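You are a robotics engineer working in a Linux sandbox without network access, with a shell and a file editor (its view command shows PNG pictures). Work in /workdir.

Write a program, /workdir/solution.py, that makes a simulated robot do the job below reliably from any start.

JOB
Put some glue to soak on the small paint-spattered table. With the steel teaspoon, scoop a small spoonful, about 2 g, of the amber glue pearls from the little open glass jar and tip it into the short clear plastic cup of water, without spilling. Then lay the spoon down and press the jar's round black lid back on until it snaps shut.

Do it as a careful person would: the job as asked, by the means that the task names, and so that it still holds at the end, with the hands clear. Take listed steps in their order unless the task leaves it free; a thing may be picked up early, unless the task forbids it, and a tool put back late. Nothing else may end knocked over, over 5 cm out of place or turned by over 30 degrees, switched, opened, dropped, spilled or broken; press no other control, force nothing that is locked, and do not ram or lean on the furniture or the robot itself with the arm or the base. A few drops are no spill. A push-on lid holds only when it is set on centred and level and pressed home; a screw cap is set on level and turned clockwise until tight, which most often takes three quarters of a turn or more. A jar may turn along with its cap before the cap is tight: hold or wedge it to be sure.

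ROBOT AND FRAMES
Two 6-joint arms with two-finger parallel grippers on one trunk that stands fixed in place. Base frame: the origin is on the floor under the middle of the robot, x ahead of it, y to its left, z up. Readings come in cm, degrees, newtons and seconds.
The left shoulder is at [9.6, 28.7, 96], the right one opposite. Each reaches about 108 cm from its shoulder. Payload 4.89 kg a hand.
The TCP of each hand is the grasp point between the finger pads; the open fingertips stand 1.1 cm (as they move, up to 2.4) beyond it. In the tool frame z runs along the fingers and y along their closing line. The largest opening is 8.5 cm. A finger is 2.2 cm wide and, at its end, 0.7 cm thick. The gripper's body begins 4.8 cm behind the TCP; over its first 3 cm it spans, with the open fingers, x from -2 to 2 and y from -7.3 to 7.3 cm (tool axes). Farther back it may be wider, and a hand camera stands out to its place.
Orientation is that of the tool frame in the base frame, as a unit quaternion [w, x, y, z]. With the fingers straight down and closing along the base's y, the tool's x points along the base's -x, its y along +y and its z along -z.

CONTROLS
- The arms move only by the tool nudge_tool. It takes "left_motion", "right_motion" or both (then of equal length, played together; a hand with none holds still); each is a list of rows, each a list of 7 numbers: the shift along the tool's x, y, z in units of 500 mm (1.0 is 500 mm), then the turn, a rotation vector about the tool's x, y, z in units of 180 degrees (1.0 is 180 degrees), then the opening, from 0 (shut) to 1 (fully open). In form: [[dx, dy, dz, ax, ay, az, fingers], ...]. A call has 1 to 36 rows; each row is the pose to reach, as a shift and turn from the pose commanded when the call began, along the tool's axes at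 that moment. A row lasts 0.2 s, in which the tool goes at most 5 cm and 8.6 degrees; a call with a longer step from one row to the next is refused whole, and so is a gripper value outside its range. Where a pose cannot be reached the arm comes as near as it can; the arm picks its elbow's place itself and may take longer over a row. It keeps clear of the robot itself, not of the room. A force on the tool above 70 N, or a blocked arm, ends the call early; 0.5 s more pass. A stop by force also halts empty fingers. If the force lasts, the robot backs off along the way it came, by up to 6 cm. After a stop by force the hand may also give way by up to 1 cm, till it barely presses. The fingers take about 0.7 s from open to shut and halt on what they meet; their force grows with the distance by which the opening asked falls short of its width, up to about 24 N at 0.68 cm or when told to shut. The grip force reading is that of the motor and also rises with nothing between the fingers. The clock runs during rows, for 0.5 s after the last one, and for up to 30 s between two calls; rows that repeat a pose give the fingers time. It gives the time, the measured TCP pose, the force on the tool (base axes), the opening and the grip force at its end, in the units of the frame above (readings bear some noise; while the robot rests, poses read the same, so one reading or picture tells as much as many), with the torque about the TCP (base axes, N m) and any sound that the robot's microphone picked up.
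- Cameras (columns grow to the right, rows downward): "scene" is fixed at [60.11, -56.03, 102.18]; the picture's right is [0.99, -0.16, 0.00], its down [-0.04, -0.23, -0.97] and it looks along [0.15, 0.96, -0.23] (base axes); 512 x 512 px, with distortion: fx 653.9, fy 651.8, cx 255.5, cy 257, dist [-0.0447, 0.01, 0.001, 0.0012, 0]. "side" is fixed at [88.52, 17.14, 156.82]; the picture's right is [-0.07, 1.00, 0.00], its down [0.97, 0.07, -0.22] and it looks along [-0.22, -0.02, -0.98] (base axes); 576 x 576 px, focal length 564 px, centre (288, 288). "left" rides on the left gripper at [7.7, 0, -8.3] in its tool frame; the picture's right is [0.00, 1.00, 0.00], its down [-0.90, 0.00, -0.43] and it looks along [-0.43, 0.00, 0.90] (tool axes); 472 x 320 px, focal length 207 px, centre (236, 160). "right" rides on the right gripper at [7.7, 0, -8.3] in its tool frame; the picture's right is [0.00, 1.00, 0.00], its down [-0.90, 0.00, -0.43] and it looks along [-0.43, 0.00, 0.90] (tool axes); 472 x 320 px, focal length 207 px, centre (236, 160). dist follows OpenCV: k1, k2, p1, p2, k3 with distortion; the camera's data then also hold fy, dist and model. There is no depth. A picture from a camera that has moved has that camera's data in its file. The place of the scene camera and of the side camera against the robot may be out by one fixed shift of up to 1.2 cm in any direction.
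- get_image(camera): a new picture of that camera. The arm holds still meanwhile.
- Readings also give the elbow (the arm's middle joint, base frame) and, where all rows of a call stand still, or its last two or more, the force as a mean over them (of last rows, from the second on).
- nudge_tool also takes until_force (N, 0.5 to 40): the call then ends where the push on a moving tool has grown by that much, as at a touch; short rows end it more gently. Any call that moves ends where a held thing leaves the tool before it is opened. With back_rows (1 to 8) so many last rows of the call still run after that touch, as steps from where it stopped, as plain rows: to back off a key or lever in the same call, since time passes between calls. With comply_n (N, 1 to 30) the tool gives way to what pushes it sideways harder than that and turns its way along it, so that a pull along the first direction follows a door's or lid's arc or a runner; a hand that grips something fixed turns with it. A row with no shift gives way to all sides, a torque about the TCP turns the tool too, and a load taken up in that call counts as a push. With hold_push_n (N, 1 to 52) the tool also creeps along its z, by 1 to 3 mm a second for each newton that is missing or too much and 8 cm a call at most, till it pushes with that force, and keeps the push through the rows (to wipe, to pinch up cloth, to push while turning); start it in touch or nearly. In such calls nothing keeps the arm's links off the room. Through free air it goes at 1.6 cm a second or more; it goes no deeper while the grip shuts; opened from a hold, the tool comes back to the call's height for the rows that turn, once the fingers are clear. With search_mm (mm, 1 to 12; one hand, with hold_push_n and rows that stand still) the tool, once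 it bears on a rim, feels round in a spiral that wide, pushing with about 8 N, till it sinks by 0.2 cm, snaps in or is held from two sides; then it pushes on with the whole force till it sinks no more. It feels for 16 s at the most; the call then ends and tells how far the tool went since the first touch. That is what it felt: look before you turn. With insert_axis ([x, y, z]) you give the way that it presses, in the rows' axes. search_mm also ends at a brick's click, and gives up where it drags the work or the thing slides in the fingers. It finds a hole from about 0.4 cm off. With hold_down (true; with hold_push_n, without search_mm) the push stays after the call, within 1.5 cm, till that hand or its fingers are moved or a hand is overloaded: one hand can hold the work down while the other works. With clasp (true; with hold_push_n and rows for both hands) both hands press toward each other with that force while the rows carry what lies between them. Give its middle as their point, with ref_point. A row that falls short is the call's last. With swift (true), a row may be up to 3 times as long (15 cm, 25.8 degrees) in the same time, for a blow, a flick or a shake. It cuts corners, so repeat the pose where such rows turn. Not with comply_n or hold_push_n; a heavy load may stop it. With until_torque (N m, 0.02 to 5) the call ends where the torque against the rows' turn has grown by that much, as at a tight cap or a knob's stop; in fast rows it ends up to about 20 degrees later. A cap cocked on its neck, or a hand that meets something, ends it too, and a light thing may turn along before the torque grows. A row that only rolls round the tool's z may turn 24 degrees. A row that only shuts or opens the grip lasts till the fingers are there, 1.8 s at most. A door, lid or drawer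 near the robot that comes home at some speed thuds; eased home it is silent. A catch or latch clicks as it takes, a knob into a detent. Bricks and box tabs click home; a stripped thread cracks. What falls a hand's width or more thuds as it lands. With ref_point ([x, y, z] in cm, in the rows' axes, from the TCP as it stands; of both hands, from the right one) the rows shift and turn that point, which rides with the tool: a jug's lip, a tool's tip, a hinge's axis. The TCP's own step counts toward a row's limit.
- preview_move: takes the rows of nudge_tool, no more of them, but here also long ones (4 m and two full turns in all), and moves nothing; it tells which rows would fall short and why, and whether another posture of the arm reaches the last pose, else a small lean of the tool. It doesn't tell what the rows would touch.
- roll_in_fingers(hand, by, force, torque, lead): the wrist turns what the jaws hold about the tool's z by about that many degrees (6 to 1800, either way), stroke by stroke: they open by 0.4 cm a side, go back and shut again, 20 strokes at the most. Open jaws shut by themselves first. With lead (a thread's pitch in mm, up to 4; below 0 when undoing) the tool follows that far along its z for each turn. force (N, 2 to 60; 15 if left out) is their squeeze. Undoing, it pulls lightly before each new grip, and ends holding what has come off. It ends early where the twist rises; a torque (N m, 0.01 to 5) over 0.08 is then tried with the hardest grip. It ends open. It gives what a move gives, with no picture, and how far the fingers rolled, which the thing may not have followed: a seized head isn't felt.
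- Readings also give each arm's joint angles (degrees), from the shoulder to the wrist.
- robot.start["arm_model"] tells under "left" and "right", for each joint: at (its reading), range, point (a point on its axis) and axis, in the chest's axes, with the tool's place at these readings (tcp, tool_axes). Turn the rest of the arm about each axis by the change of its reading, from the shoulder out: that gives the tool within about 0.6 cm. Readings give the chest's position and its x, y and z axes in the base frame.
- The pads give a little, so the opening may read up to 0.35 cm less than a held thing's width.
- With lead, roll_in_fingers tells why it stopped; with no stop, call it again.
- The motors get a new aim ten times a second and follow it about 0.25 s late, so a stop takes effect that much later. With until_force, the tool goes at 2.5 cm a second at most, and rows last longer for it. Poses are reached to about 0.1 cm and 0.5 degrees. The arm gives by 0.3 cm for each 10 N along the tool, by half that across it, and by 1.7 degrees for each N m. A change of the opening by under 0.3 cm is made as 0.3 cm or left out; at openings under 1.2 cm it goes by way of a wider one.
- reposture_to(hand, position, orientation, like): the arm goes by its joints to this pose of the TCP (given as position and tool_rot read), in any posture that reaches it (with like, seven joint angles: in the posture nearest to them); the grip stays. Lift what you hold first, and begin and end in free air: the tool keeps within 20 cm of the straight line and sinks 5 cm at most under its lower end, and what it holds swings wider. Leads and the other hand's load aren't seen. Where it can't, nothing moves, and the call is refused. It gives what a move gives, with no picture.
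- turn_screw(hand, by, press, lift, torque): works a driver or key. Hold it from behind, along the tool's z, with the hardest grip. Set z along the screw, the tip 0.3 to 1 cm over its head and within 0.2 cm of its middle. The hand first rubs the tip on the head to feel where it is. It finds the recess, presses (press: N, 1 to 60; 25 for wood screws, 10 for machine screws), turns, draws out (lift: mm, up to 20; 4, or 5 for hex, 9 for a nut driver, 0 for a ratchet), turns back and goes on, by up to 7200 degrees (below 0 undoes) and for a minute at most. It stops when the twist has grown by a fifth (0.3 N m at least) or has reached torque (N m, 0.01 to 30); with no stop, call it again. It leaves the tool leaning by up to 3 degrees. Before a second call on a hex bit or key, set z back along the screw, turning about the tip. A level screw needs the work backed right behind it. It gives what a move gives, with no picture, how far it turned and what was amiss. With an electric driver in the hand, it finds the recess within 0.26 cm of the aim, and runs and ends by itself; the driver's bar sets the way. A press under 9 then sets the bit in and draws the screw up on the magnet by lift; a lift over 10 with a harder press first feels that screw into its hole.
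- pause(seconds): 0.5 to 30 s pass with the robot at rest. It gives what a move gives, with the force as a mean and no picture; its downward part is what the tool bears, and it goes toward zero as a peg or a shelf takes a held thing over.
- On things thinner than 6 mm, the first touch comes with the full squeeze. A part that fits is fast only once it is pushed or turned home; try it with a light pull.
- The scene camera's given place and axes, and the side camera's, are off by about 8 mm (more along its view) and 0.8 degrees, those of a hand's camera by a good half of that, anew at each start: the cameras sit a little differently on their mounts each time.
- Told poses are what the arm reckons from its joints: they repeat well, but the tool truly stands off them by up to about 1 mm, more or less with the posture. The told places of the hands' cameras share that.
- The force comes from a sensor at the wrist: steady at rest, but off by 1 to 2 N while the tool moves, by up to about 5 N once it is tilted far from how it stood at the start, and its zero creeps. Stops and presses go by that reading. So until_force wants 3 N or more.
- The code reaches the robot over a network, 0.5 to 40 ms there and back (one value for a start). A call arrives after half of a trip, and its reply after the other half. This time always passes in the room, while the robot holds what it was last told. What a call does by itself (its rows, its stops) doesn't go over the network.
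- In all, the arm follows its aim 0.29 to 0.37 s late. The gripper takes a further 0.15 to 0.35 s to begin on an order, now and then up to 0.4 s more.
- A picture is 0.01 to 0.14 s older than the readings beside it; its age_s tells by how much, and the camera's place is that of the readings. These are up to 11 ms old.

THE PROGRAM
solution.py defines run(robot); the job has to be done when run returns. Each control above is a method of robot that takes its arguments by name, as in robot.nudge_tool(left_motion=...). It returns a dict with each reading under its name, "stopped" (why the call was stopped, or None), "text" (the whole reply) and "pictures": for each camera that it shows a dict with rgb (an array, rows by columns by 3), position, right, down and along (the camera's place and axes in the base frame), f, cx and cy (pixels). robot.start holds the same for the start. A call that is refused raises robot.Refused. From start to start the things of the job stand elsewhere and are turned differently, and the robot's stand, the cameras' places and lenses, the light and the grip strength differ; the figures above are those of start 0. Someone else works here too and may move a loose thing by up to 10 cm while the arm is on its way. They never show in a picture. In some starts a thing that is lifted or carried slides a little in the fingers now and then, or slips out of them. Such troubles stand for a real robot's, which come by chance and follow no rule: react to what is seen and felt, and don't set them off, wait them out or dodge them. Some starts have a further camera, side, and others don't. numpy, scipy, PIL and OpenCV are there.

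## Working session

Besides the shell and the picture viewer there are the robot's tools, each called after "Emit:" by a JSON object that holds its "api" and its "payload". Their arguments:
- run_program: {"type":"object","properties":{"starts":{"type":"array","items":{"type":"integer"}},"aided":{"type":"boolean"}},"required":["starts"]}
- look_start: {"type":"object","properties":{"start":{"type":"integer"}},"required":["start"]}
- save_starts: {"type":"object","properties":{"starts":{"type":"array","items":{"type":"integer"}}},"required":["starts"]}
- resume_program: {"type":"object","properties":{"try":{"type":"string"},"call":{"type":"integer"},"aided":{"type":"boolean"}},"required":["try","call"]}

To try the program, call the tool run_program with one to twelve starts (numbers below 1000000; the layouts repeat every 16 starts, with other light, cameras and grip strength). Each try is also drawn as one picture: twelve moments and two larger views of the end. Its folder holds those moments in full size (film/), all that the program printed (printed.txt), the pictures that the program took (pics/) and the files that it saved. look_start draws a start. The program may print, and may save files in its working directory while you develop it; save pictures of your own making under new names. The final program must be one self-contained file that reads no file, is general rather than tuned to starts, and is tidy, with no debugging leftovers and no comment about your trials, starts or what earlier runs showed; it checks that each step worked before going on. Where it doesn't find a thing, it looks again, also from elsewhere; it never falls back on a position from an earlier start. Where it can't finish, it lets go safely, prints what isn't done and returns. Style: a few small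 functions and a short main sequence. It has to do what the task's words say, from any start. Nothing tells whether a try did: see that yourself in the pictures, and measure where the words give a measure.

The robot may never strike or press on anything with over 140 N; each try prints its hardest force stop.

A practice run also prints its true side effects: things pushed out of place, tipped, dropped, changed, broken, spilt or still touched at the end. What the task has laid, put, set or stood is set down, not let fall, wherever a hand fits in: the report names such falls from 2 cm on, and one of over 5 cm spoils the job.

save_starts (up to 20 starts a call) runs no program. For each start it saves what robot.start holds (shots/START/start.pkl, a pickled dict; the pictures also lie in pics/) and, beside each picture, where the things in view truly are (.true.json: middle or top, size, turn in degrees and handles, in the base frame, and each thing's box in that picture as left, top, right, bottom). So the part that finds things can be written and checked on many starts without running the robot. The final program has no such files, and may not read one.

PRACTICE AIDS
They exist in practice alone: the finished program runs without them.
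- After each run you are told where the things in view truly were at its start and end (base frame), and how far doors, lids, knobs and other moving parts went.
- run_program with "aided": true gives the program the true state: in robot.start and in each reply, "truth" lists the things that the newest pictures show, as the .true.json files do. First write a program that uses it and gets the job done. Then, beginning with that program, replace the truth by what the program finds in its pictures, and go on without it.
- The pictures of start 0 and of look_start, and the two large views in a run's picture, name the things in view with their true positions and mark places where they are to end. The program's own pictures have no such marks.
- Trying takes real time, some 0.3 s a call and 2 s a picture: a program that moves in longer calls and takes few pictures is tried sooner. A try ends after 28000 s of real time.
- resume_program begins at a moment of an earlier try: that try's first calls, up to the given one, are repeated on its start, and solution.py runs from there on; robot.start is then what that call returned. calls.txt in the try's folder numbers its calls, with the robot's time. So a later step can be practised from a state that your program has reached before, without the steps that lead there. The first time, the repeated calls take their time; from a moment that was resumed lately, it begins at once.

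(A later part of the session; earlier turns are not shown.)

```bash
cd /workdir; ls; ls dev; cat dev/base.py; cat dev/cal0.py; cat dev/meas.py; cat dev/exp7.py; ls runs
```

```text
dev
m_scene0.png
m_scene1.png
m_side0.png
m_side1.png
mont.py
ov.py
pics
runs
shots
solution.py
start0
v.png
v2.png
base.py
bed.py
cal0.py
count.py
exp1.py
exp2.py
exp3.py
exp4.py
exp5.py
exp6.py
exp7.py
grid.py
meas.py
meas2.py
x0.npy
import pickle
import numpy as np, cv2
from scipy.spatial.transform import Rotation as Rot

def down(yaw, pitch=0.0):
    """tool x points along yaw (deg); pitch>0 lowers tool +x"""
    return (Rot.from_euler('z', yaw, degrees=True) * Rot.from_euler('y', pitch, degrees=True) * Rot.from_euler('x', 180, degrees=True)).as_matrix()

class Arm:
    def __init__(s, robot, side):
        s.robot, s.side = robot, side
        s.read(robot.start); s.grip = min(1.0, s.width / 8.5)
    def read(s, r):
        s.r = r
        s.p = np.array(r[s.side + '_position'], float)
        w, x, y, z = r[s.side + '_tool_rot']
        s.R = Rot.from_quat([x, y, z, w]).as_matrix()
        s.width = r[s.side + '_width']; s.force = np.array(r[s.side + '_contact_force'])
    def rows(s, poses):
        return [list(s.R.T @ (p - s.p) / 50) + list(Rot.from_matrix(s.R.T @ R).as_rotvec() / np.pi) + [g] for p, R, g in poses]
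    def play(s, poses, **kw):
        for i in range(0, len(poses), 36):
            rows = [[float(v) for v in r] for r in s.rows(poses[i:i + 36])]
            s.read(s.robot.nudge_tool(**{s.side + '_motion': rows}, **kw))
            s.grip = rows[-1][6]
            if s.r['stopped']: break
        return s.r
    def line(s, p, R=None, g=None, step=3.5, turn=7.5, hold=1):
        R = s.R if R is None else R
        g = s.grip if g is None else g
        p = np.array(p, float)
        rv = Rot.from_matrix(s.R.T @ R).as_rotvec()
        n = max(1, int(np.ceil(max(np.linalg.norm(p - s.p) / step, np.degrees(np.linalg.norm(rv)) / turn))))
        out = [(s.p + (p - s.p) * k / n, s.R @ Rot.from_rotvec(rv * k / n).as_matrix(), g) for k in range(1, n + 1)]
        return out + [out[-1]] * hold
    def move(s, p, R=None, g=None, step=3.5, turn=7.5, hold=1, **kw):
        return s.play(s.line(p, R, g, step, turn, hold), **kw)
    def look(s, cam=None):
        r = s.robot.get_image(camera=cam or s.side)
        return r['pictures'][cam or s.side]
import pickle,numpy as np,cv2,itertools,time
from scipy.optimize import least_squares
from scipy.spatial.transform import Rotation as Rot
shots=pickle.load(open('runs/003_start0/shots.pkl','rb'))
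def cam(p,x):
    A=np.array([p['right'],p['down'],p['along']]).T
    return p['position']+A@x[:3], A@Rot.from_rotvec(x[3:6]).as_matrix()
def toplane(p,x,uv,z):
    o,A=cam(p,x); f=p['f']*(1+(x[7] if len(x)>7 else 0))
    d=np.c_[(uv-[p['cx']-.5,p['cy']-.5])/f,np.ones(len(uv))]@A.T
    return o+d*((z-o[2])/d[:,2])[:,None]
def calib(pics,nf=7):
    sift=cv2.SIFT_create(contrastThreshold=0.02,enable_precise_upscale=True)
    F=[]
    for p in pics:
        k,d=sift.detectAndCompute(cv2.cvtColor(p['rgb'],cv2.COLOR_RGB2GRAY),None)
        F.append((np.array([q.pt for q in k]),d))
    M=[]
    x=np.r_[np.zeros(6),66,0][:nf]
    for i,j in itertools.combinations(range(len(pics)),2):
        m=[a for a,b in cv2.BFMatcher().knnMatch(F[i][1],F[j][1],k=2) if a.distance<.75*b.distance]
        if len(m)<10: continue
        u=F[i][0][[a.queryIdx for a in m]]; v=F[j][0][[a.trainIdx for a in m]]
        e=np.linalg.norm(toplane(pics[i],x,u,66)-toplane(pics[j],x,v,66),axis=1)
        M.append((i,j,u[e<3],v[e<3]))
    def res(x): return np.concatenate([(toplane(pics[i],x,u,x[6])-toplane(pics[j],x,v,x[6]))[:,:2].ravel() for i,j,u,v in M])
    for s in (.5,.1,.04):
        r=least_squares(res,x,loss='cauchy',f_scale=s,x_scale=[1,1,1,.03,.03,.03,1,.03][:nf]); x=r.x
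    e=res(x); print(len(e)//2,np.median(abs(e)),np.round(x[:3],3),np.round(np.degrees(x[3:6]),2),x[6:])
    return x
if __name__=='__main__':
    P=[s[1] for s in shots]
    for s in shots:
        p=s[1]; A=np.array([p['right'],p['down'],p['along']]).T
        print(s[0],np.round(s[3].T@(p['position']-s[2]),2),np.round((s[3].T@A)[:,2],4),p['age_s'])
    t=time.time()
    calib(P[:6]);print(time.time()-t); calib(P[:6],8); calib(P[:3]); calib(P[3:6]); calib(P[6:9]+P[11:14]); x=calib(P); calib(P,8)
    np.save('dev/x0.npy',x)
import sys; sys.path.insert(0,'dev')
from cal0 import *
x=np.load('dev/x0.npy'); S={s[0]:s[1] for s in shots}
def proj(p,X):
    o,A=cam(p,x); q=(X-o)@A
    return q[...,:2]/q[...,2:]*p['f']+[p['cx']-.5,p['cy']-.5]
def rect(p,o,u,v,a,b,res=80):
    A,B=np.meshgrid(np.arange(a[0],a[1],1/res),np.arange(b[1],b[0],-1/res))
    uv=proj(p,np.array(o)+A[...,None]*u+B[...,None]*v).astype(np.float32)
    im=cv2.remap(p['rgb'],uv[...,0],uv[...,1],cv2.INTER_CUBIC)[...,::-1].copy()
    im=(255*(im/255)**.7).astype(np.uint8)
    for k in range(int(np.ceil(a[0])),int(a[1])+1):
        c=int((k-a[0])*res); im[:,c:c+1]=im[:,c:c+1]//2+np.array([0,127,0],np.uint8); cv2.putText(im,str(k),(c+2,12),0,.4,(0,255,255))
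    for k in range(int(np.ceil(b[0])),int(b[1])+1):
        c=int((b[1]-k)*res); im[c:c+1]=im[c:c+1]//2+np.array([0,127,0],np.uint8); cv2.putText(im,str(k),(2,c-2),0,.4,(0,255,255))
    return im
if __name__=='__main__':
    u=np.array([np.cos(np.radians(25)),np.sin(np.radians(25)),0]); w=np.cross([0,0,1],u); z=np.array([0,0,1.])
    ims=[rect(S['sptop2'],[87.2,32.5,67.3],u,w,(-8,8),(-2,2)),rect(S['sptop'],[87.2,32.5,67.3],u,w,(-8,8),(-2,2)),rect(S['sp4'],[87.2,32.5,0],u,z,(-8,8),(65.5,69)),rect(S['sp3'],[87.2,32.5,0],u,z,(-8,8),(65,70))]
    cv2.imwrite('v.png',np.vstack(ims))
    ims=[rect(S['jar4'],[77.7,21,0],np.array([0,1,0]),z,(-4.5,4.5),(64,73),70),rect(S['jartop'],[77.7,21,71],np.array([0,1,0]),np.array([1,0,0]),(-4.5,4.5),(-4.5,4.5),70),rect(S['jar3'],[77.7,21,71],np.array([0,1,0]),np.array([1,0,0]),(-4.5,4.5),(-4.5,4.5),70)]
    cv2.imwrite('v2.png',np.hstack(ims))

def run(robot):
    a = Arm(robot, 'left'); b = Arm(robot, 'right')
    T = {t['name']: t for t in robot.start['truth']}
    shots = []
    def shot(name, cam='left'):
        r = robot.get_image(camera=cam)
        for t in r['truth']: T[t['name']] = t
        if a.r['stopped']: print(name, a.r['stopped'])
        shots.append((name, r['pictures'][cam], a.p, a.R, a.width, {k: T[k] for k in T if k in ('teaspoon', 'glue pearls jar', 'glue pearls lid', 'plastic water cup', 'plastic palette')}))
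    b.move([48, -15, 108])
    for p, yaw, pitch in (((72, 27, 92), 180, 0), ((80, 34, 88), 250, 0), ((84, 30, 88), 180, 0), ((80, 22, 88), 110, 0), ((70, 24, 88), 180, 20), ((76, 26, 86), 180, -15)):
        a.move(p, down(yaw, pitch)); shot('survey')
    for name, z, offs in (('teaspoon', 78, ((0, 4), (0, -4), (-3, 0))), ('glue pearls jar', 78, ((6, 0), (3, 5), (3, -5), (-1, 0))), ('glue pearls lid', 77, ((0, 3), (0, -3)))):
        c = T[name]['centre']
        for o in offs:
            a.move([c[0] + o[0], c[1] + o[1], z], down(180, 10 if name == 'teaspoon' else 0)); shot(name)
    pickle.dump(shots, open('shots.pkl', 'wb'))
002_start0
003_start0
004_start0
005_start0
006_start0
007_start0
008_start0
009_start0
010_start17
010_start18
010_start19
010_start20
010_start21
010_start22
010_start23
010_start27
```

```bash
cd /workdir; cat dev/grid.py; cat dev/exp2.py | head -80; python3 - <<'E'
import pickle,numpy as np,cv2
for k in (17,18,19,20,21,22,23,27):
    S=pickle.load(open(f'runs/010_start{k}/shots.pkl','rb'))
    T=S[-1][5]
    print(k,{n:(v['centre'],v.get('turn',v.get('yaw'))) for n,v in T.items()})
    if k==17: print(T); print({a:(b if a!='rgb' else b.shape) for a,b in S[0][1].items()})
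S=pickle.load(open(f'runs/010_start17/shots.pkl','rb'))
ims=[s[1]['rgb'][...,::-1] for s in S]+[np.zeros_like(S[0][1]['rgb'])]
cv2.imwrite('v.png',np.vstack([np.hstack(ims[i:i+4]) for i in range(0,16,4)]))
E
```

```text
import sys,cv2,numpy as np
out=sys.argv[1]; sc=float(sys.argv[2]); nc=int(sys.argv[3]); fs=sys.argv[4:]
ims=[]
for f in fs:
    im=cv2.imread(f); im=cv2.resize(im,None,fx=sc,fy=sc,interpolation=cv2.INTER_CUBIC if sc>1 else cv2.INTER_AREA)
    cv2.putText(im,'/'.join(f.split('/')[-3::2]),(4,14),0,0.45,(0,255,255),1); ims.append(im)
H=max(i.shape[0] for i in ims); W=max(i.shape[1] for i in ims)
ims=[cv2.copyMakeBorder(i,0,H-i.shape[0],0,W-i.shape[1],cv2.BORDER_CONSTANT) for i in ims]
while len(ims)%nc: ims.append(np.zeros_like(ims[0]))
cv2.imwrite(out,np.vstack([np.hstack(ims[i:i+nc]) for i in range(0,len(ims),nc)]))

def run(robot):
    a = Arm(robot, 'left'); a.grip = 0
    shots = []
    def shot(name, cam='left'):
        r = robot.get_image(camera=cam)
        print(name, a.p, a.r['stopped'], a.width, a.force, a.r['left_joint angles'])
        shots.append((name, r['pictures'][cam], a.p, a.R))
    tip = np.array([10.0, 0, 68.81 - 67.42])
    Y = 180; d = np.array([-1.0, 0, 0])
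    def pose(o, s, z, th):
        R = down(Y, th)
        return np.array([o[0], o[1], z]) + s * d - R @ tip, R
    c = [80, 33]
    a.move(*pose(c, 0, 77, 0), step=.7, turn=2); shot('cup')
    a.move(*pose([82, 33], 0, 72, 10), step=.5, turn=3)
    for th in (30, 45, 60, 75):
        a.move(*pose([82+(th-30)/15, 33], 0, 68 if th < 70 else 69.5, th), step=.5, turn=3); shot('tip%d' % th)
    a.move(*pose([85, 33], 0, 76, 60))
    a.move([86, 30, 72], down(180, 0)); shot('end'); shot('end', 'side')
    pickle.dump(shots, open('shots.pkl', 'wb'))
17 {'teaspoon': ([82.7, 31.0, 67.1], -176.0), 'glue pearls jar': ([75.0, 22.0, 68.5], -90.0), 'plastic water cup': ([76.4, 12.1, 69.9], -113.0), 'plastic palette': ([84.3, 37.0, 66.2], -90.0), 'glue pearls lid': ([88.0, 19.0, 66.6], -90.0)}
{'teaspoon': {'name': 'teaspoon', 'centre': [82.7, 31.0, 67.1], 'size': [14.0, 2.9, 1.4], 'yaw': -176.0, 'tilt': 1, 'foot_top_z': [66.3, 67.9], 'handles': [[84.6, 31.1, 67.1]]}, 'glue pearls jar': {'name': 'glue pearls jar', 'centre': [75.0, 22.0, 68.5], 'size': [6.8, 6.8, 5.0], 'yaw': -90.0, 'tilt': 0, 'foot_top_z': [66.0, 71.0]}, 'plastic water cup': {'name': 'plastic water cup', 'centre': [76.4, 12.1, 69.9], 'size': [7.4, 7.4, 7.8], 'yaw': -113.0, 'tilt': 0, 'foot_top_z': [66.0, 73.8]}, 'plastic palette': {'name': 'plastic palette', 'centre': [84.3, 37.0, 66.2], 'size': [19.3, 26.9, 0.5], 'yaw': -90.0, 'tilt': 0, 'foot_top_z': [66.0, 66.5]}, 'glue pearls lid': {'name': 'glue pearls lid', 'centre': [88.0, 19.0, 66.6], 'size': [7.3, 7.3, 1.1], 'yaw': -90.0, 'tilt': 0, 'foot_top_z': [66.0, 67.1]}}
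{'position': array([ 64.28,  26.9 , 100.38]), 'right': array([1.e-04, 1.e+00, 8.e-04]), 'down': array([ 9.026e-01, -5.000e-04,  4.305e-01]), 'along': array([ 4.305e-01,  6.000e-04, -9.026e-01]), 'f': 206.6, 'cx': 236.0, 'cy': 160.0, 'age_s': 0.02, 'rgb': (320, 472, 3)}
18 {'teaspoon': ([76.3, 35.3, 67.1], 160.0), 'glue pearls jar': ([67.3, 21.2, 68.5], -92.0), 'plastic water cup': ([68.0, 11.0, 69.9], -90.0), 'glue pearls lid': ([83.0, 19.0, 66.6], -90.0), 'plastic palette': ([79.3, 37.0, 66.2], -90.0)}
19 {'teaspoon': ([82.9, 35.5, 67.1], -161.0), 'glue pearls jar': ([67.5, 20.9, 68.5], -59.0), 'plastic water cup': ([68.0, 11.0, 69.9], -90.0), 'plastic palette': ([79.3, 37.0, 66.2], -90.0), 'glue pearls lid': ([83.0, 19.0, 66.6], -90.0)}
20 {'teaspoon': ([78.8, 36.0, 67.0], 18.0), 'glue pearls jar': ([71.7, 22.8, 68.5], 72.0), 'plastic water cup': ([73.4, 12.7, 69.9], -173.0), 'plastic palette': ([84.3, 37.0, 66.2], -90.0), 'glue pearls lid': ([88.0, 19.0, 66.6], -90.0)}
21 {'teaspoon': ([88.0, 32.6, 67.1], 159.0), 'glue pearls jar': ([77.4, 21.5, 68.5], 31.0), 'plastic water cup': ([73.0, 11.0, 69.9], -90.0), 'plastic palette': ([84.3, 37.0, 66.2], -90.0), 'glue pearls lid': ([88.0, 19.0, 66.6], -90.0)}
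22 {'teaspoon': ([75.6, 31.9, 67.1], 1.0), 'glue pearls jar': ([72.0, 21.3, 68.5], 1.0), 'plastic water cup': ([65.8, 10.2, 69.9], 55.0), 'plastic palette': ([79.3, 37.0, 66.2], -90.0), 'glue pearls lid': ([83.0, 19.0, 66.6], -90.0)}
23 {'teaspoon': ([83.9, 32.2, 67.1], 11.0), 'glue pearls jar': ([78.3, 21.8, 68.5], 117.0), 'plastic water cup': ([71.0, 10.8, 69.9], 34.0), 'plastic palette': ([84.3, 37.0, 66.2], -90.0), 'glue pearls lid': ([88.0, 19.0, 66.6], -90.0)}
27 {'teaspoon': ([94.4, 38.7, 67.1], -13.0), 'glue pearls jar': ([90.0, 9.7, 68.5], 21.0), 'plastic water cup': ([76.1, 12.7, 69.9], 4.0), 'plastic palette': ([89.3, 37.0, 66.2], -90.0), 'glue pearls lid': ([93.0, 19.0, 66.6], -90.0)}
```

View /workdir/v.png

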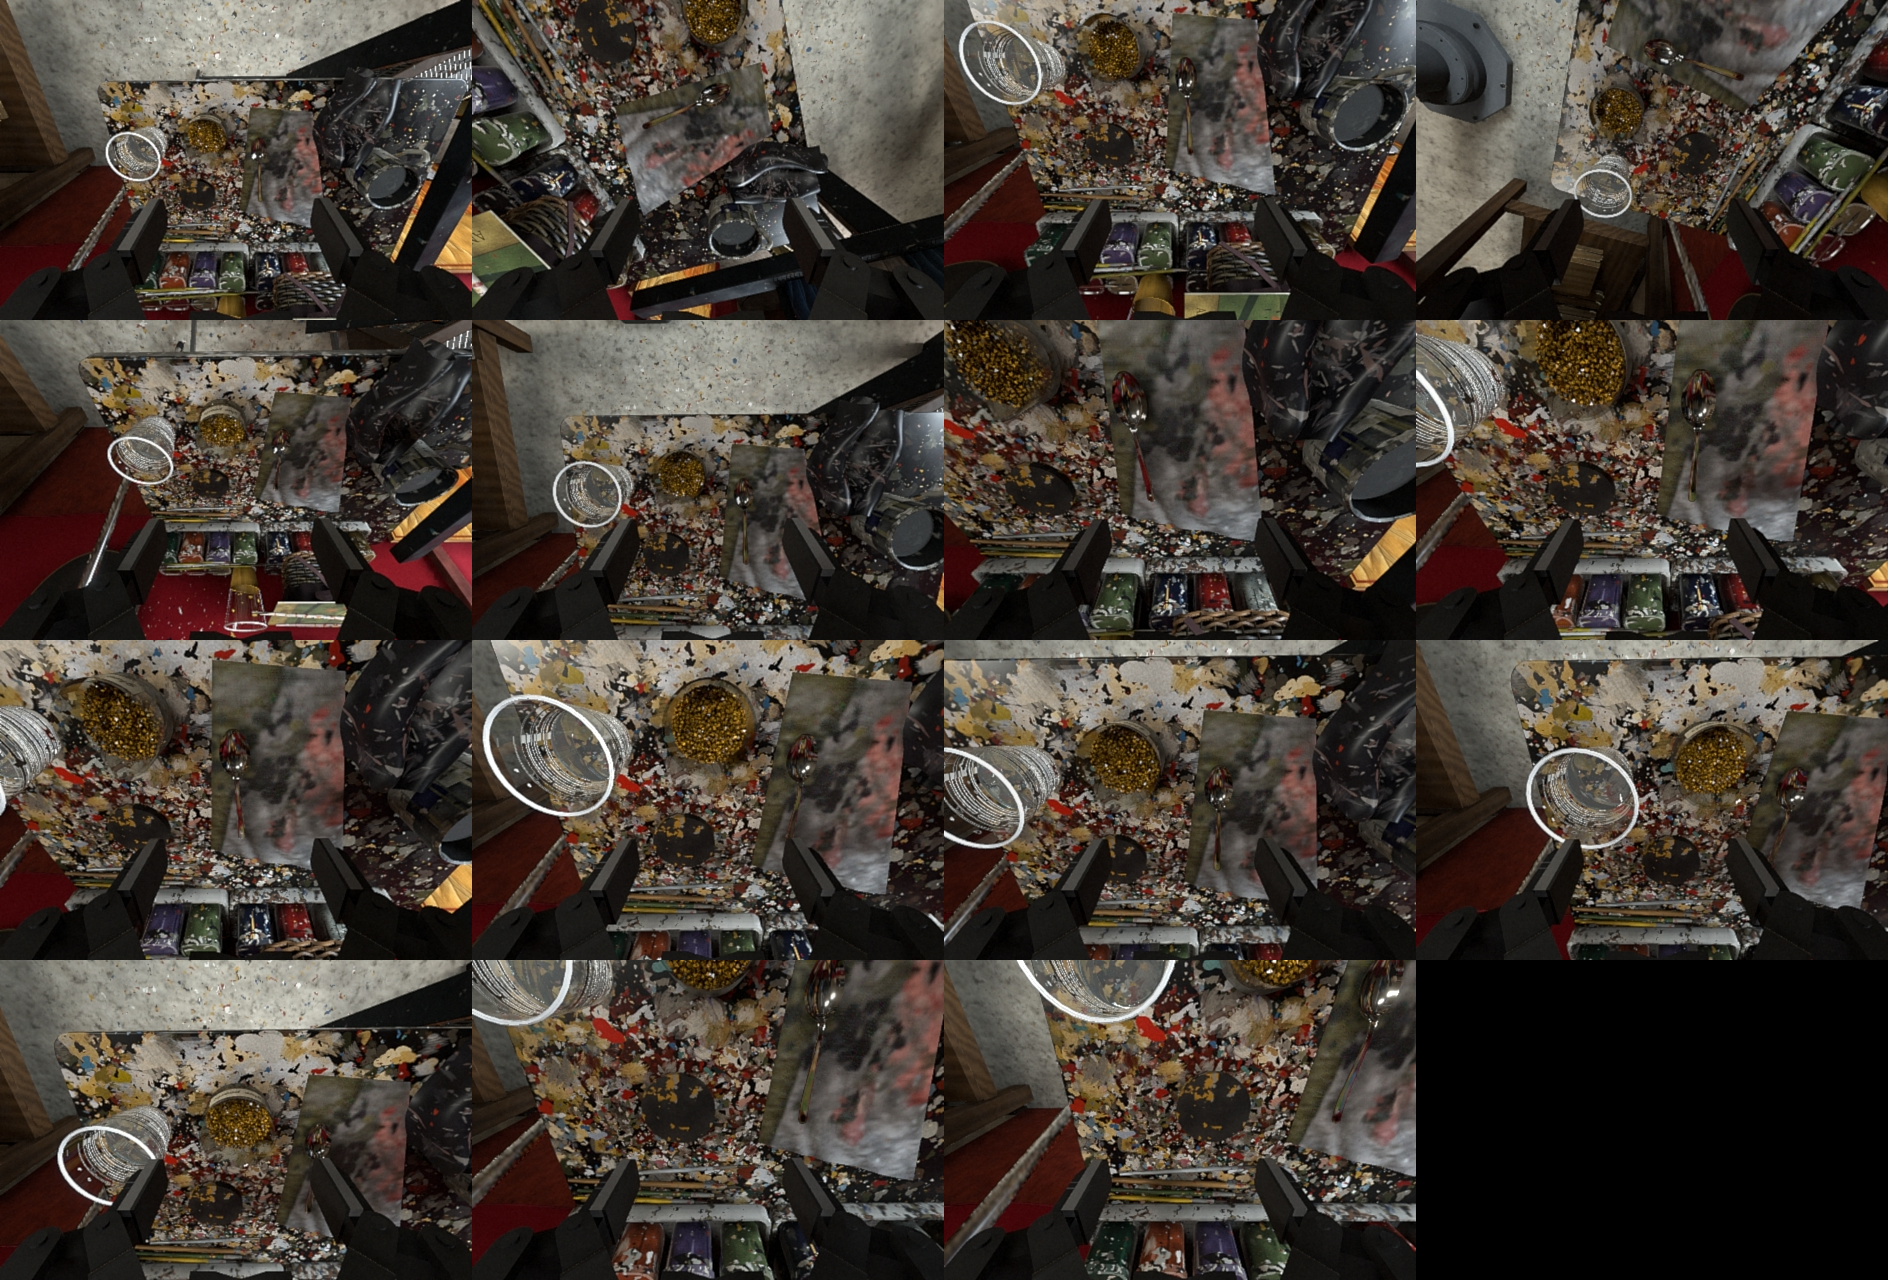

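Emit:
{"api": "run_program", "payload": {"starts": [24,25,26,28,29,30,31], "aided": true}}

```text
start 24: the program ran to its end; ended at 32 s after 31 calls; force stops 0; side effects: none; picture: runs/011_start24/film.png
truly, at the start (base frame, cm): teaspoon middle [84.0, 34.5, 67.2], turned 51.0 degrees; glue pearls jar middle [70.0, 22.0, 68.5], turned -90.0 degrees; plastic water cup middle [70.5, 13.3, 69.9], turned -91.0 degrees; pale lily slat middle [59.1, 65.9, 98.1], turned 0.0 degrees; square-headed lily slat middle [50.6, 65.9, 98.2], turned 0.0 degrees; grape slat middle [67.9, 65.9, 98.0], turned 0.0 degrees; coppered lily slat middle [42.4, 65.9, 97.9], turned 0.0 degrees; water lily slat middle [34.5, 65.9, 97.9], turned 0.0 degrees; laurel slat middle [26.8, 65.8, 97.6], turned 0.0 degrees; paint rag middle [68.3, 45.6, 67.9], its own corners [[60.0, 44.1, 65.7], [73.7, 41.1, 66.4], [76.0, 46.0, 66.4], [63.0, 49.4, 66.1]], 36% lying open; rinsing mug middle [76.0, 52.4, 69.6], turned 135.0 degrees; silvered olive slat middle [19.0, 65.8, 97.5], turned 0.0 degrees; plastic palette middle [79.3, 37.0, 66.2], turned -90.0 degrees
truly, at the end (base frame, cm): teaspoon middle [84.0, 34.5, 67.2], turned 51.0 degrees; glue pearls jar middle [70.0, 22.0, 68.5], turned -90.0 degrees; plastic water cup middle [70.5, 13.3, 69.9], turned -91.0 degrees; glue pearls lid middle [83.0, 19.0, 66.6], turned -90.0 degrees; fine brush middle [90.9, 17.7, 66.2], turned 94.0 degrees; fine brush middle [92.8, 15.4, 66.4], turned 87.0 degrees; fine brush middle [94.3, 14.9, 66.3], turned 87.0 degrees; fine brush middle [95.5, 13.2, 66.3], turned 87.0 degrees; red ochre pot lid middle [99.6, 13.7, 73.6], turned -89.0 degrees; violet pot lid middle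 [99.6, 19.7, 73.6], turned -91.0 degrees; fine brush middle [100.6, 13.4, 74.2], turned 95.0 degrees; red ochre paint pot middle [99.6, 13.7, 70.6], turned -89.0 degrees; violet paint pot middle [99.6, 19.7, 70.6], turned -91.0 degrees; fine brush middle [101.4, 17.2, 74.2], turned 95.0 degrees; dark green pot lid middle [99.6, 7.8, 73.6], turned -92.0 degrees; green earth pot lid middle [99.6, 25.6, 73.6], turned -88.0 degrees

start 25: the program ran to its end; ended at 31 s after 31 calls; force stops 0; side effects: none; picture: runs/011_start25/film.png
truly, at the start (base frame, cm): teaspoon middle [88.1, 32.9, 67.1], turned -132.0 degrees; glue pearls jar middle [75.0, 22.0, 68.5], turned -90.0 degrees; plastic water cup middle [75.7, 11.1, 69.9], turned -141.0 degrees; square-headed lily slat middle [55.6, 65.9, 98.2], turned 0.0 degrees; pale lily slat middle [64.1, 65.9, 98.1], turned 0.0 degrees; coppered lily slat middle [47.5, 65.9, 97.9], turned 0.0 degrees; grape slat middle [72.9, 65.9, 98.0], turned 0.0 degrees; water lily slat middle [39.5, 65.9, 97.9], turned 0.0 degrees; paint rag middle [73.3, 45.6, 67.9], its own corners [[65.0, 44.1, 65.7], [78.7, 41.1, 66.4], [81.0, 46.0, 66.4], [68.0, 49.4, 66.1]], 36% lying open; rinsing mug middle [81.0, 52.4, 69.6], turned 135.0 degrees; plastic palette middle [84.3, 37.0, 66.2], turned -90.0 degrees; glue pearls lid middle [88.0, 19.0, 66.6], turned -90.0 degrees
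truly, at the end (base frame, cm): teaspoon middle [88.1, 32.9, 67.1], turned -132.0 degrees; glue pearls jar middle [75.0, 22.0, 68.5], turned -90.0 degrees; plastic water cup middle [75.7, 11.1, 69.9], turned -141.0 degrees; glue pearls lid middle [88.0, 19.0, 66.6], turned -90.0 degrees; fine brush middle [95.9, 17.7, 66.2], turned 94.0 degrees; fine brush middle [97.8, 15.4, 66.4], turned 87.0 degrees; fine brush middle [99.3, 14.9, 66.3], turned 87.0 degrees; fine brush middle [100.5, 13.2, 66.3], turned 87.0 degrees; red ochre pot lid middle [104.6, 13.7, 73.6], turned -89.0 degrees; violet pot lid middle [104.6, 19.7, 73.6], turned -91.0 degrees; fine brush middle [105.6, 13.4, 74.2], turned 95.0 degrees; red ochre paint pot middle [104.6, 13.7, 70.6], turned -89.0 degrees; violet paint pot middle [104.6, 19.7, 70.6], turned -91.0 degrees; fine brush middle [106.4, 17.2, 74.2], turned 95.0 degrees; dark green pot lid middle [104.6, 7.8, 73.6], turned -92.0 degrees; green earth pot lid middle [104.6, 25.6, 73.6], turned -88.0 degrees

start 26: the program ran to its end; ended at 32 s after 31 calls; force stops 0; side effects: none; picture: runs/011_start26/film.png
truly, at the start (base frame, cm): teaspoon middle [80.5, 37.1, 67.1], turned 99.0 degrees; glue pearls jar middle [70.0, 22.0, 68.5], turned -90.0 degrees; plastic water cup middle [72.6, 11.6, 69.9], turned -32.0 degrees; coppered lily slat middle [42.4, 65.9, 97.9], turned 0.0 degrees; square-headed lily slat middle [50.6, 65.9, 98.2], turned 0.0 degrees; pale lily slat middle [59.1, 65.9, 98.1], turned 0.0 degrees; water lily slat middle [34.5, 65.9, 97.9], turned 0.0 degrees; laurel slat middle [26.8, 65.8, 97.6], turned 0.0 degrees; grape slat middle [67.9, 65.9, 98.0], turned 0.0 degrees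; paint rag middle [68.3, 45.6, 67.9], its own corners [[60.0, 44.1, 65.7], [73.7, 41.1, 66.4], [76.0, 46.0, 66.4], [63.0, 49.4, 66.1]], 36% lying open; silvered olive slat middle [19.0, 65.8, 97.5], turned 0.0 degrees; rinsing mug middle [76.0, 52.4, 69.6], turned 135.0 degrees; plastic palette middle [79.3, 37.0, 66.2], turned -90.0 degrees
truly, at the end (base frame, cm): teaspoon middle [80.5, 37.1, 67.1], turned 99.0 degrees; glue pearls jar middle [70.0, 22.0, 68.5], turned -90.0 degrees; plastic water cup middle [72.6, 11.6, 69.9], turned -32.0 degrees; glue pearls lid middle [83.0, 19.0, 66.6], turned -90.0 degrees; fine brush middle [90.9, 17.7, 66.2], turned 94.0 degrees; fine brush middle [92.8, 15.4, 66.4], turned 87.0 degrees; fine brush middle [94.3, 14.9, 66.3], turned 87.0 degrees; fine brush middle [95.5, 13.2, 66.3], turned 87.0 degrees; red ochre pot lid middle [99.6, 13.7, 73.6], turned -89.0 degrees; violet pot lid middle [99.6, 19.7, 73.6], turned -91.0 degrees; fine brush middle [100.6, 13.4, 74.2], turned 95.0 degrees; red ochre paint pot middle [99.6, 13.7, 70.6], turned -89.0 degrees; violet paint pot middle [99.6, 19.7, 70.6], turned -91.0 degrees; fine brush middle [101.4, 17.2, 74.2], turned 95.0 degrees; dark green pot lid middle [99.6, 7.8, 73.6], turned -92.0 degrees; green earth pot lid middle [99.6, 25.6, 73.6], turned -88.0 degrees

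start 28: the program ran to its end; ended at 34 s after 31 calls; force stops 0; side effects: none; picture: runs/011_start28/film.png
truly, at the start (base frame, cm): teaspoon middle [88.4, 36.6, 67.1], turned 56.0 degrees; glue pearls jar middle [70.3, 22.6, 68.5], turned -30.0 degrees; plastic water cup middle [74.4, 11.2, 69.9], turned -74.0 degrees; coppered lily slat middle [47.5, 65.9, 97.9], turned 0.0 degrees; square-headed lily slat middle [55.6, 65.9, 98.2], turned 0.0 degrees; water lily slat middle [39.5, 65.9, 97.9], turned 0.0 degrees; pale lily slat middle [64.1, 65.9, 98.1], turned 0.0 degrees; laurel slat middle [31.8, 65.8, 97.6], turned 0.0 degrees; grape slat middle [72.9, 65.9, 98.0], turned 0.0 degrees; paint rag middle [73.3, 45.6, 67.9], its own corners [[65.0, 44.1, 65.7], [78.7, 41.1, 66.4], [81.0, 46.0, 66.4], [68.0, 49.4, 66.1]], 36% lying open; rinsing mug middle [81.0, 52.4, 69.6], turned 135.0 degrees; olive slat middle [16.3, 65.8, 97.5], turned 0.0 degrees
truly, at the end (base frame, cm): teaspoon middle [88.4, 36.6, 67.1], turned 56.0 degrees; glue pearls jar middle [70.3, 22.6, 68.5], turned -30.0 degrees; plastic water cup middle [74.4, 11.2, 69.9], turned -74.0 degrees; glue pearls lid middle [88.0, 19.0, 66.6], turned -90.0 degrees; fine brush middle [95.9, 17.7, 66.2], turned 94.0 degrees; fine brush middle [97.8, 15.4, 66.4], turned 87.0 degrees; fine brush middle [99.3, 14.9, 66.3], turned 87.0 degrees; fine brush middle [100.5, 13.2, 66.3], turned 87.0 degrees; red ochre pot lid middle [104.6, 13.7, 73.6], turned -89.0 degrees; violet pot lid middle [104.6, 19.7, 73.6], turned -91.0 degrees; fine brush middle [105.6, 13.4, 74.2], turned 95.0 degrees; red ochre paint pot middle [104.6, 13.7, 70.6], turned -89.0 degrees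; violet paint pot middle [104.6, 19.7, 70.6], turned -91.0 degrees; fine brush middle [106.4, 17.2, 74.2], turned 95.0 degrees; dark green pot lid middle [104.6, 7.8, 73.6], turned -92.0 degrees; green earth pot lid middle [104.6, 25.6, 73.6], turned -88.0 degrees

start 29: the program ran to its end; ended at 33 s after 31 calls; force stops 0; side effects: none; picture: runs/011_start29/film.png
truly, at the start (base frame, cm): teaspoon middle [88.8, 40.4, 67.1], turned -9.0 degrees; glue pearls jar middle [72.8, 23.4, 68.5], turned 175.0 degrees; plastic water cup middle [77.6, 10.5, 69.9], turned -102.0 degrees; coppered lily slat middle [47.5, 65.9, 97.9], turned 0.0 degrees; square-headed lily slat middle [55.6, 65.9, 98.2], turned 0.0 degrees; water lily slat middle [39.5, 65.9, 97.9], turned 0.0 degrees; pale lily slat middle [64.1, 65.9, 98.1], turned 0.0 degrees; laurel slat middle [31.8, 65.8, 97.6], turned 0.0 degrees; grape slat middle [72.9, 65.9, 98.0], turned 0.0 degrees; paint rag middle [73.3, 45.6, 67.9], its own corners [[65.0, 44.1, 65.7], [78.7, 41.1, 66.4], [81.0, 46.0, 66.4], [68.0, 49.4, 66.1]], 36% lying open; silvered olive slat middle [24.0, 65.8, 97.5], turned 0.0 degrees; rinsing mug middle [81.0, 52.4, 69.6], turned 135.0 degrees; olive slat middle [16.3, 65.8, 97.5], turned 0.0 degrees; plastic palette middle [84.3, 37.0, 66.2], turned -90.0 degrees
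truly, at the end (base frame, cm): teaspoon middle [88.8, 40.4, 67.1], turned -9.0 degrees; glue pearls jar middle [72.8, 23.4, 68.5], turned 175.0 degrees; plastic water cup middle [77.6, 10.5, 69.9], turned -102.0 degrees; glue pearls lid middle [88.0, 19.0, 66.6], turned -90.0 degrees; fine brush middle [95.9, 17.7, 66.2], turned 94.0 degrees; fine brush middle [97.8, 15.4, 66.4], turned 87.0 degrees; fine brush middle [99.3, 14.9, 66.3], turned 87.0 degrees; fine brush middle [100.5, 13.2, 66.3], turned 87.0 degrees; red ochre pot lid middle [104.6, 13.7, 73.6], turned -89.0 degrees; violet pot lid middle [104.6, 19.7, 73.6], turned -91.0 degrees; fine brush middle [105.6, 13.4, 74.2], turned 95.0 degrees; red ochre paint pot middle [104.6, 13.7, 70.6], turned -89.0 degrees; violet paint pot middle [104.6, 19.7, 70.6], turned -91.0 degrees; fine brush middle [106.4, 17.2, 74.2], turned 95.0 degrees; dark green pot lid middle [104.6, 7.8, 73.6], turned -92.0 degrees; green earth pot lid middle [104.6, 25.6, 73.6], turned -88.0 degrees

start 30: the program ran to its end; ended at 34 s after 31 calls; force stops 0; side effects: none; picture: runs/011_start30/film.png
truly, at the start (base frame, cm): teaspoon middle [85.0, 39.0, 67.1], turned 10.0 degrees; glue pearls jar middle [72.6, 28.1, 68.5], turned 164.0 degrees; plastic water cup middle [80.8, 14.5, 69.9], turned -80.0 degrees; square-headed lily slat middle [55.6, 70.9, 98.2], turned 0.0 degrees; coppered lily slat middle [47.5, 70.9, 97.9], turned 0.0 degrees; pale lily slat middle [64.1, 70.9, 98.1], turned 0.0 degrees; water lily slat middle [39.5, 70.9, 97.9], turned 0.0 degrees; grape slat middle [72.9, 70.9, 98.0], turned 0.0 degrees; laurel slat middle [31.8, 70.8, 97.6], turned 0.0 degrees; silvered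 olive slat middle [24.0, 70.8, 97.5], turned 0.0 degrees; paint rag middle [73.4, 50.6, 67.9], its own corners [[65.0, 49.1, 65.7], [78.7, 46.1, 66.4], [81.0, 51.0, 66.4], [68.0, 54.4, 66.1]], 36% lying open; rinsing mug middle [81.0, 57.4, 69.6], turned 135.0 degrees; olive slat middle [16.3, 70.8, 97.5], turned 0.0 degrees; glue pearls lid middle [88.0, 24.0, 66.6], turned -90.0 degrees; chrome maulstick middle [93.0, 3.8, 59.1], turned -90.0 degrees
truly, at the end (base frame, cm): teaspoon middle [85.0, 39.0, 67.1], turned 10.0 degrees; glue pearls jar middle [72.6, 28.1, 68.5], turned 164.0 degrees; plastic water cup middle [80.8, 14.5, 69.9], turned -80.0 degrees; glue pearls lid middle [88.0, 24.0, 66.6], turned -90.0 degrees; fine brush middle [95.9, 22.7, 66.2], turned 94.0 degrees; fine brush middle [97.8, 20.4, 66.4], turned 87.0 degrees; fine brush middle [99.3, 19.9, 66.3], turned 87.0 degrees; fine brush middle [100.5, 18.2, 66.3], turned 87.0 degrees; red ochre pot lid middle [104.6, 18.7, 73.6], turned -89.0 degrees; violet pot lid middle [104.6, 24.7, 73.6], turned -91.0 degrees; fine brush middle [105.6, 18.4, 74.2], turned 95.0 degrees; red ochre paint pot middle [104.6, 18.7, 70.6], turned -89.0 degrees; violet paint pot middle [104.6, 24.7, 70.6], turned -91.0 degrees; fine brush middle [106.4, 22.2, 74.2], turned 95.0 degrees; dark green pot lid middle [104.6, 12.8, 73.6], turned -92.0 degrees; green earth pot lid middle [104.6, 30.6, 73.6], turned -88.0 degrees

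start 31: the program ran to its end; ended at 32 s after 31 calls; force stops 0; side effects: none; picture: runs/011_start31/film.png
truly, at the start (base frame, cm): teaspoon middle [89.4, 41.7, 67.2], turned -68.0 degrees; glue pearls jar middle [76.4, 24.7, 68.5], turned -157.0 degrees; plastic water cup middle [71.3, 14.1, 69.9], turned 169.0 degrees; coppered lily slat middle [47.4, 70.9, 97.9], turned 0.0 degrees; water lily slat middle [39.5, 70.9, 97.9], turned 0.0 degrees; square-headed lily slat middle [55.6, 70.9, 98.2], turned 0.0 degrees; laurel slat middle [31.8, 70.8, 97.6], turned 0.0 degrees; pale lily slat middle [64.1, 70.9, 98.1], turned 0.0 degrees; paint rag middle [73.3, 50.6, 67.9], its own corners [[65.0, 49.1, 65.7], [78.7, 46.1, 66.4], [81.0, 51.0, 66.4], [68.0, 54.4, 66.1]], 36% lying open; grape slat middle [72.9, 70.9, 98.0], turned 0.0 degrees
truly, at the end (base frame, cm): teaspoon middle [89.4, 41.7, 67.2], turned -68.0 degrees; glue pearls jar middle [76.4, 24.7, 68.5], turned -157.0 degrees; plastic water cup middle [71.3, 14.1, 69.9], turned 169.0 degrees; glue pearls lid middle [88.0, 24.0, 66.6], turned -90.0 degrees; fine brush middle [95.9, 22.7, 66.2], turned 94.0 degrees; fine brush middle [97.8, 20.4, 66.4], turned 87.0 degrees; fine brush middle [99.3, 19.9, 66.3], turned 87.0 degrees; fine brush middle [100.5, 18.2, 66.3], turned 87.0 degrees; red ochre pot lid middle [104.6, 18.7, 73.6], turned -89.0 degrees; violet pot lid middle [104.6, 24.7, 73.6], turned -91.0 degrees; fine brush middle [105.6, 18.4, 74.2], turned 95.0 degrees; red ochre paint pot middle [104.6, 18.7, 70.6], turned -89.0 degrees; violet paint pot middle [104.6, 24.7, 70.6], turned -91.0 degrees; fine brush middle [106.4, 22.2, 74.2], turned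 95.0 degrees; dark green pot lid middle [104.6, 12.8, 73.6], turned -92.0 degrees; green earth pot lid middle [104.6, 30.6, 73.6], turned -88.0 degrees
```

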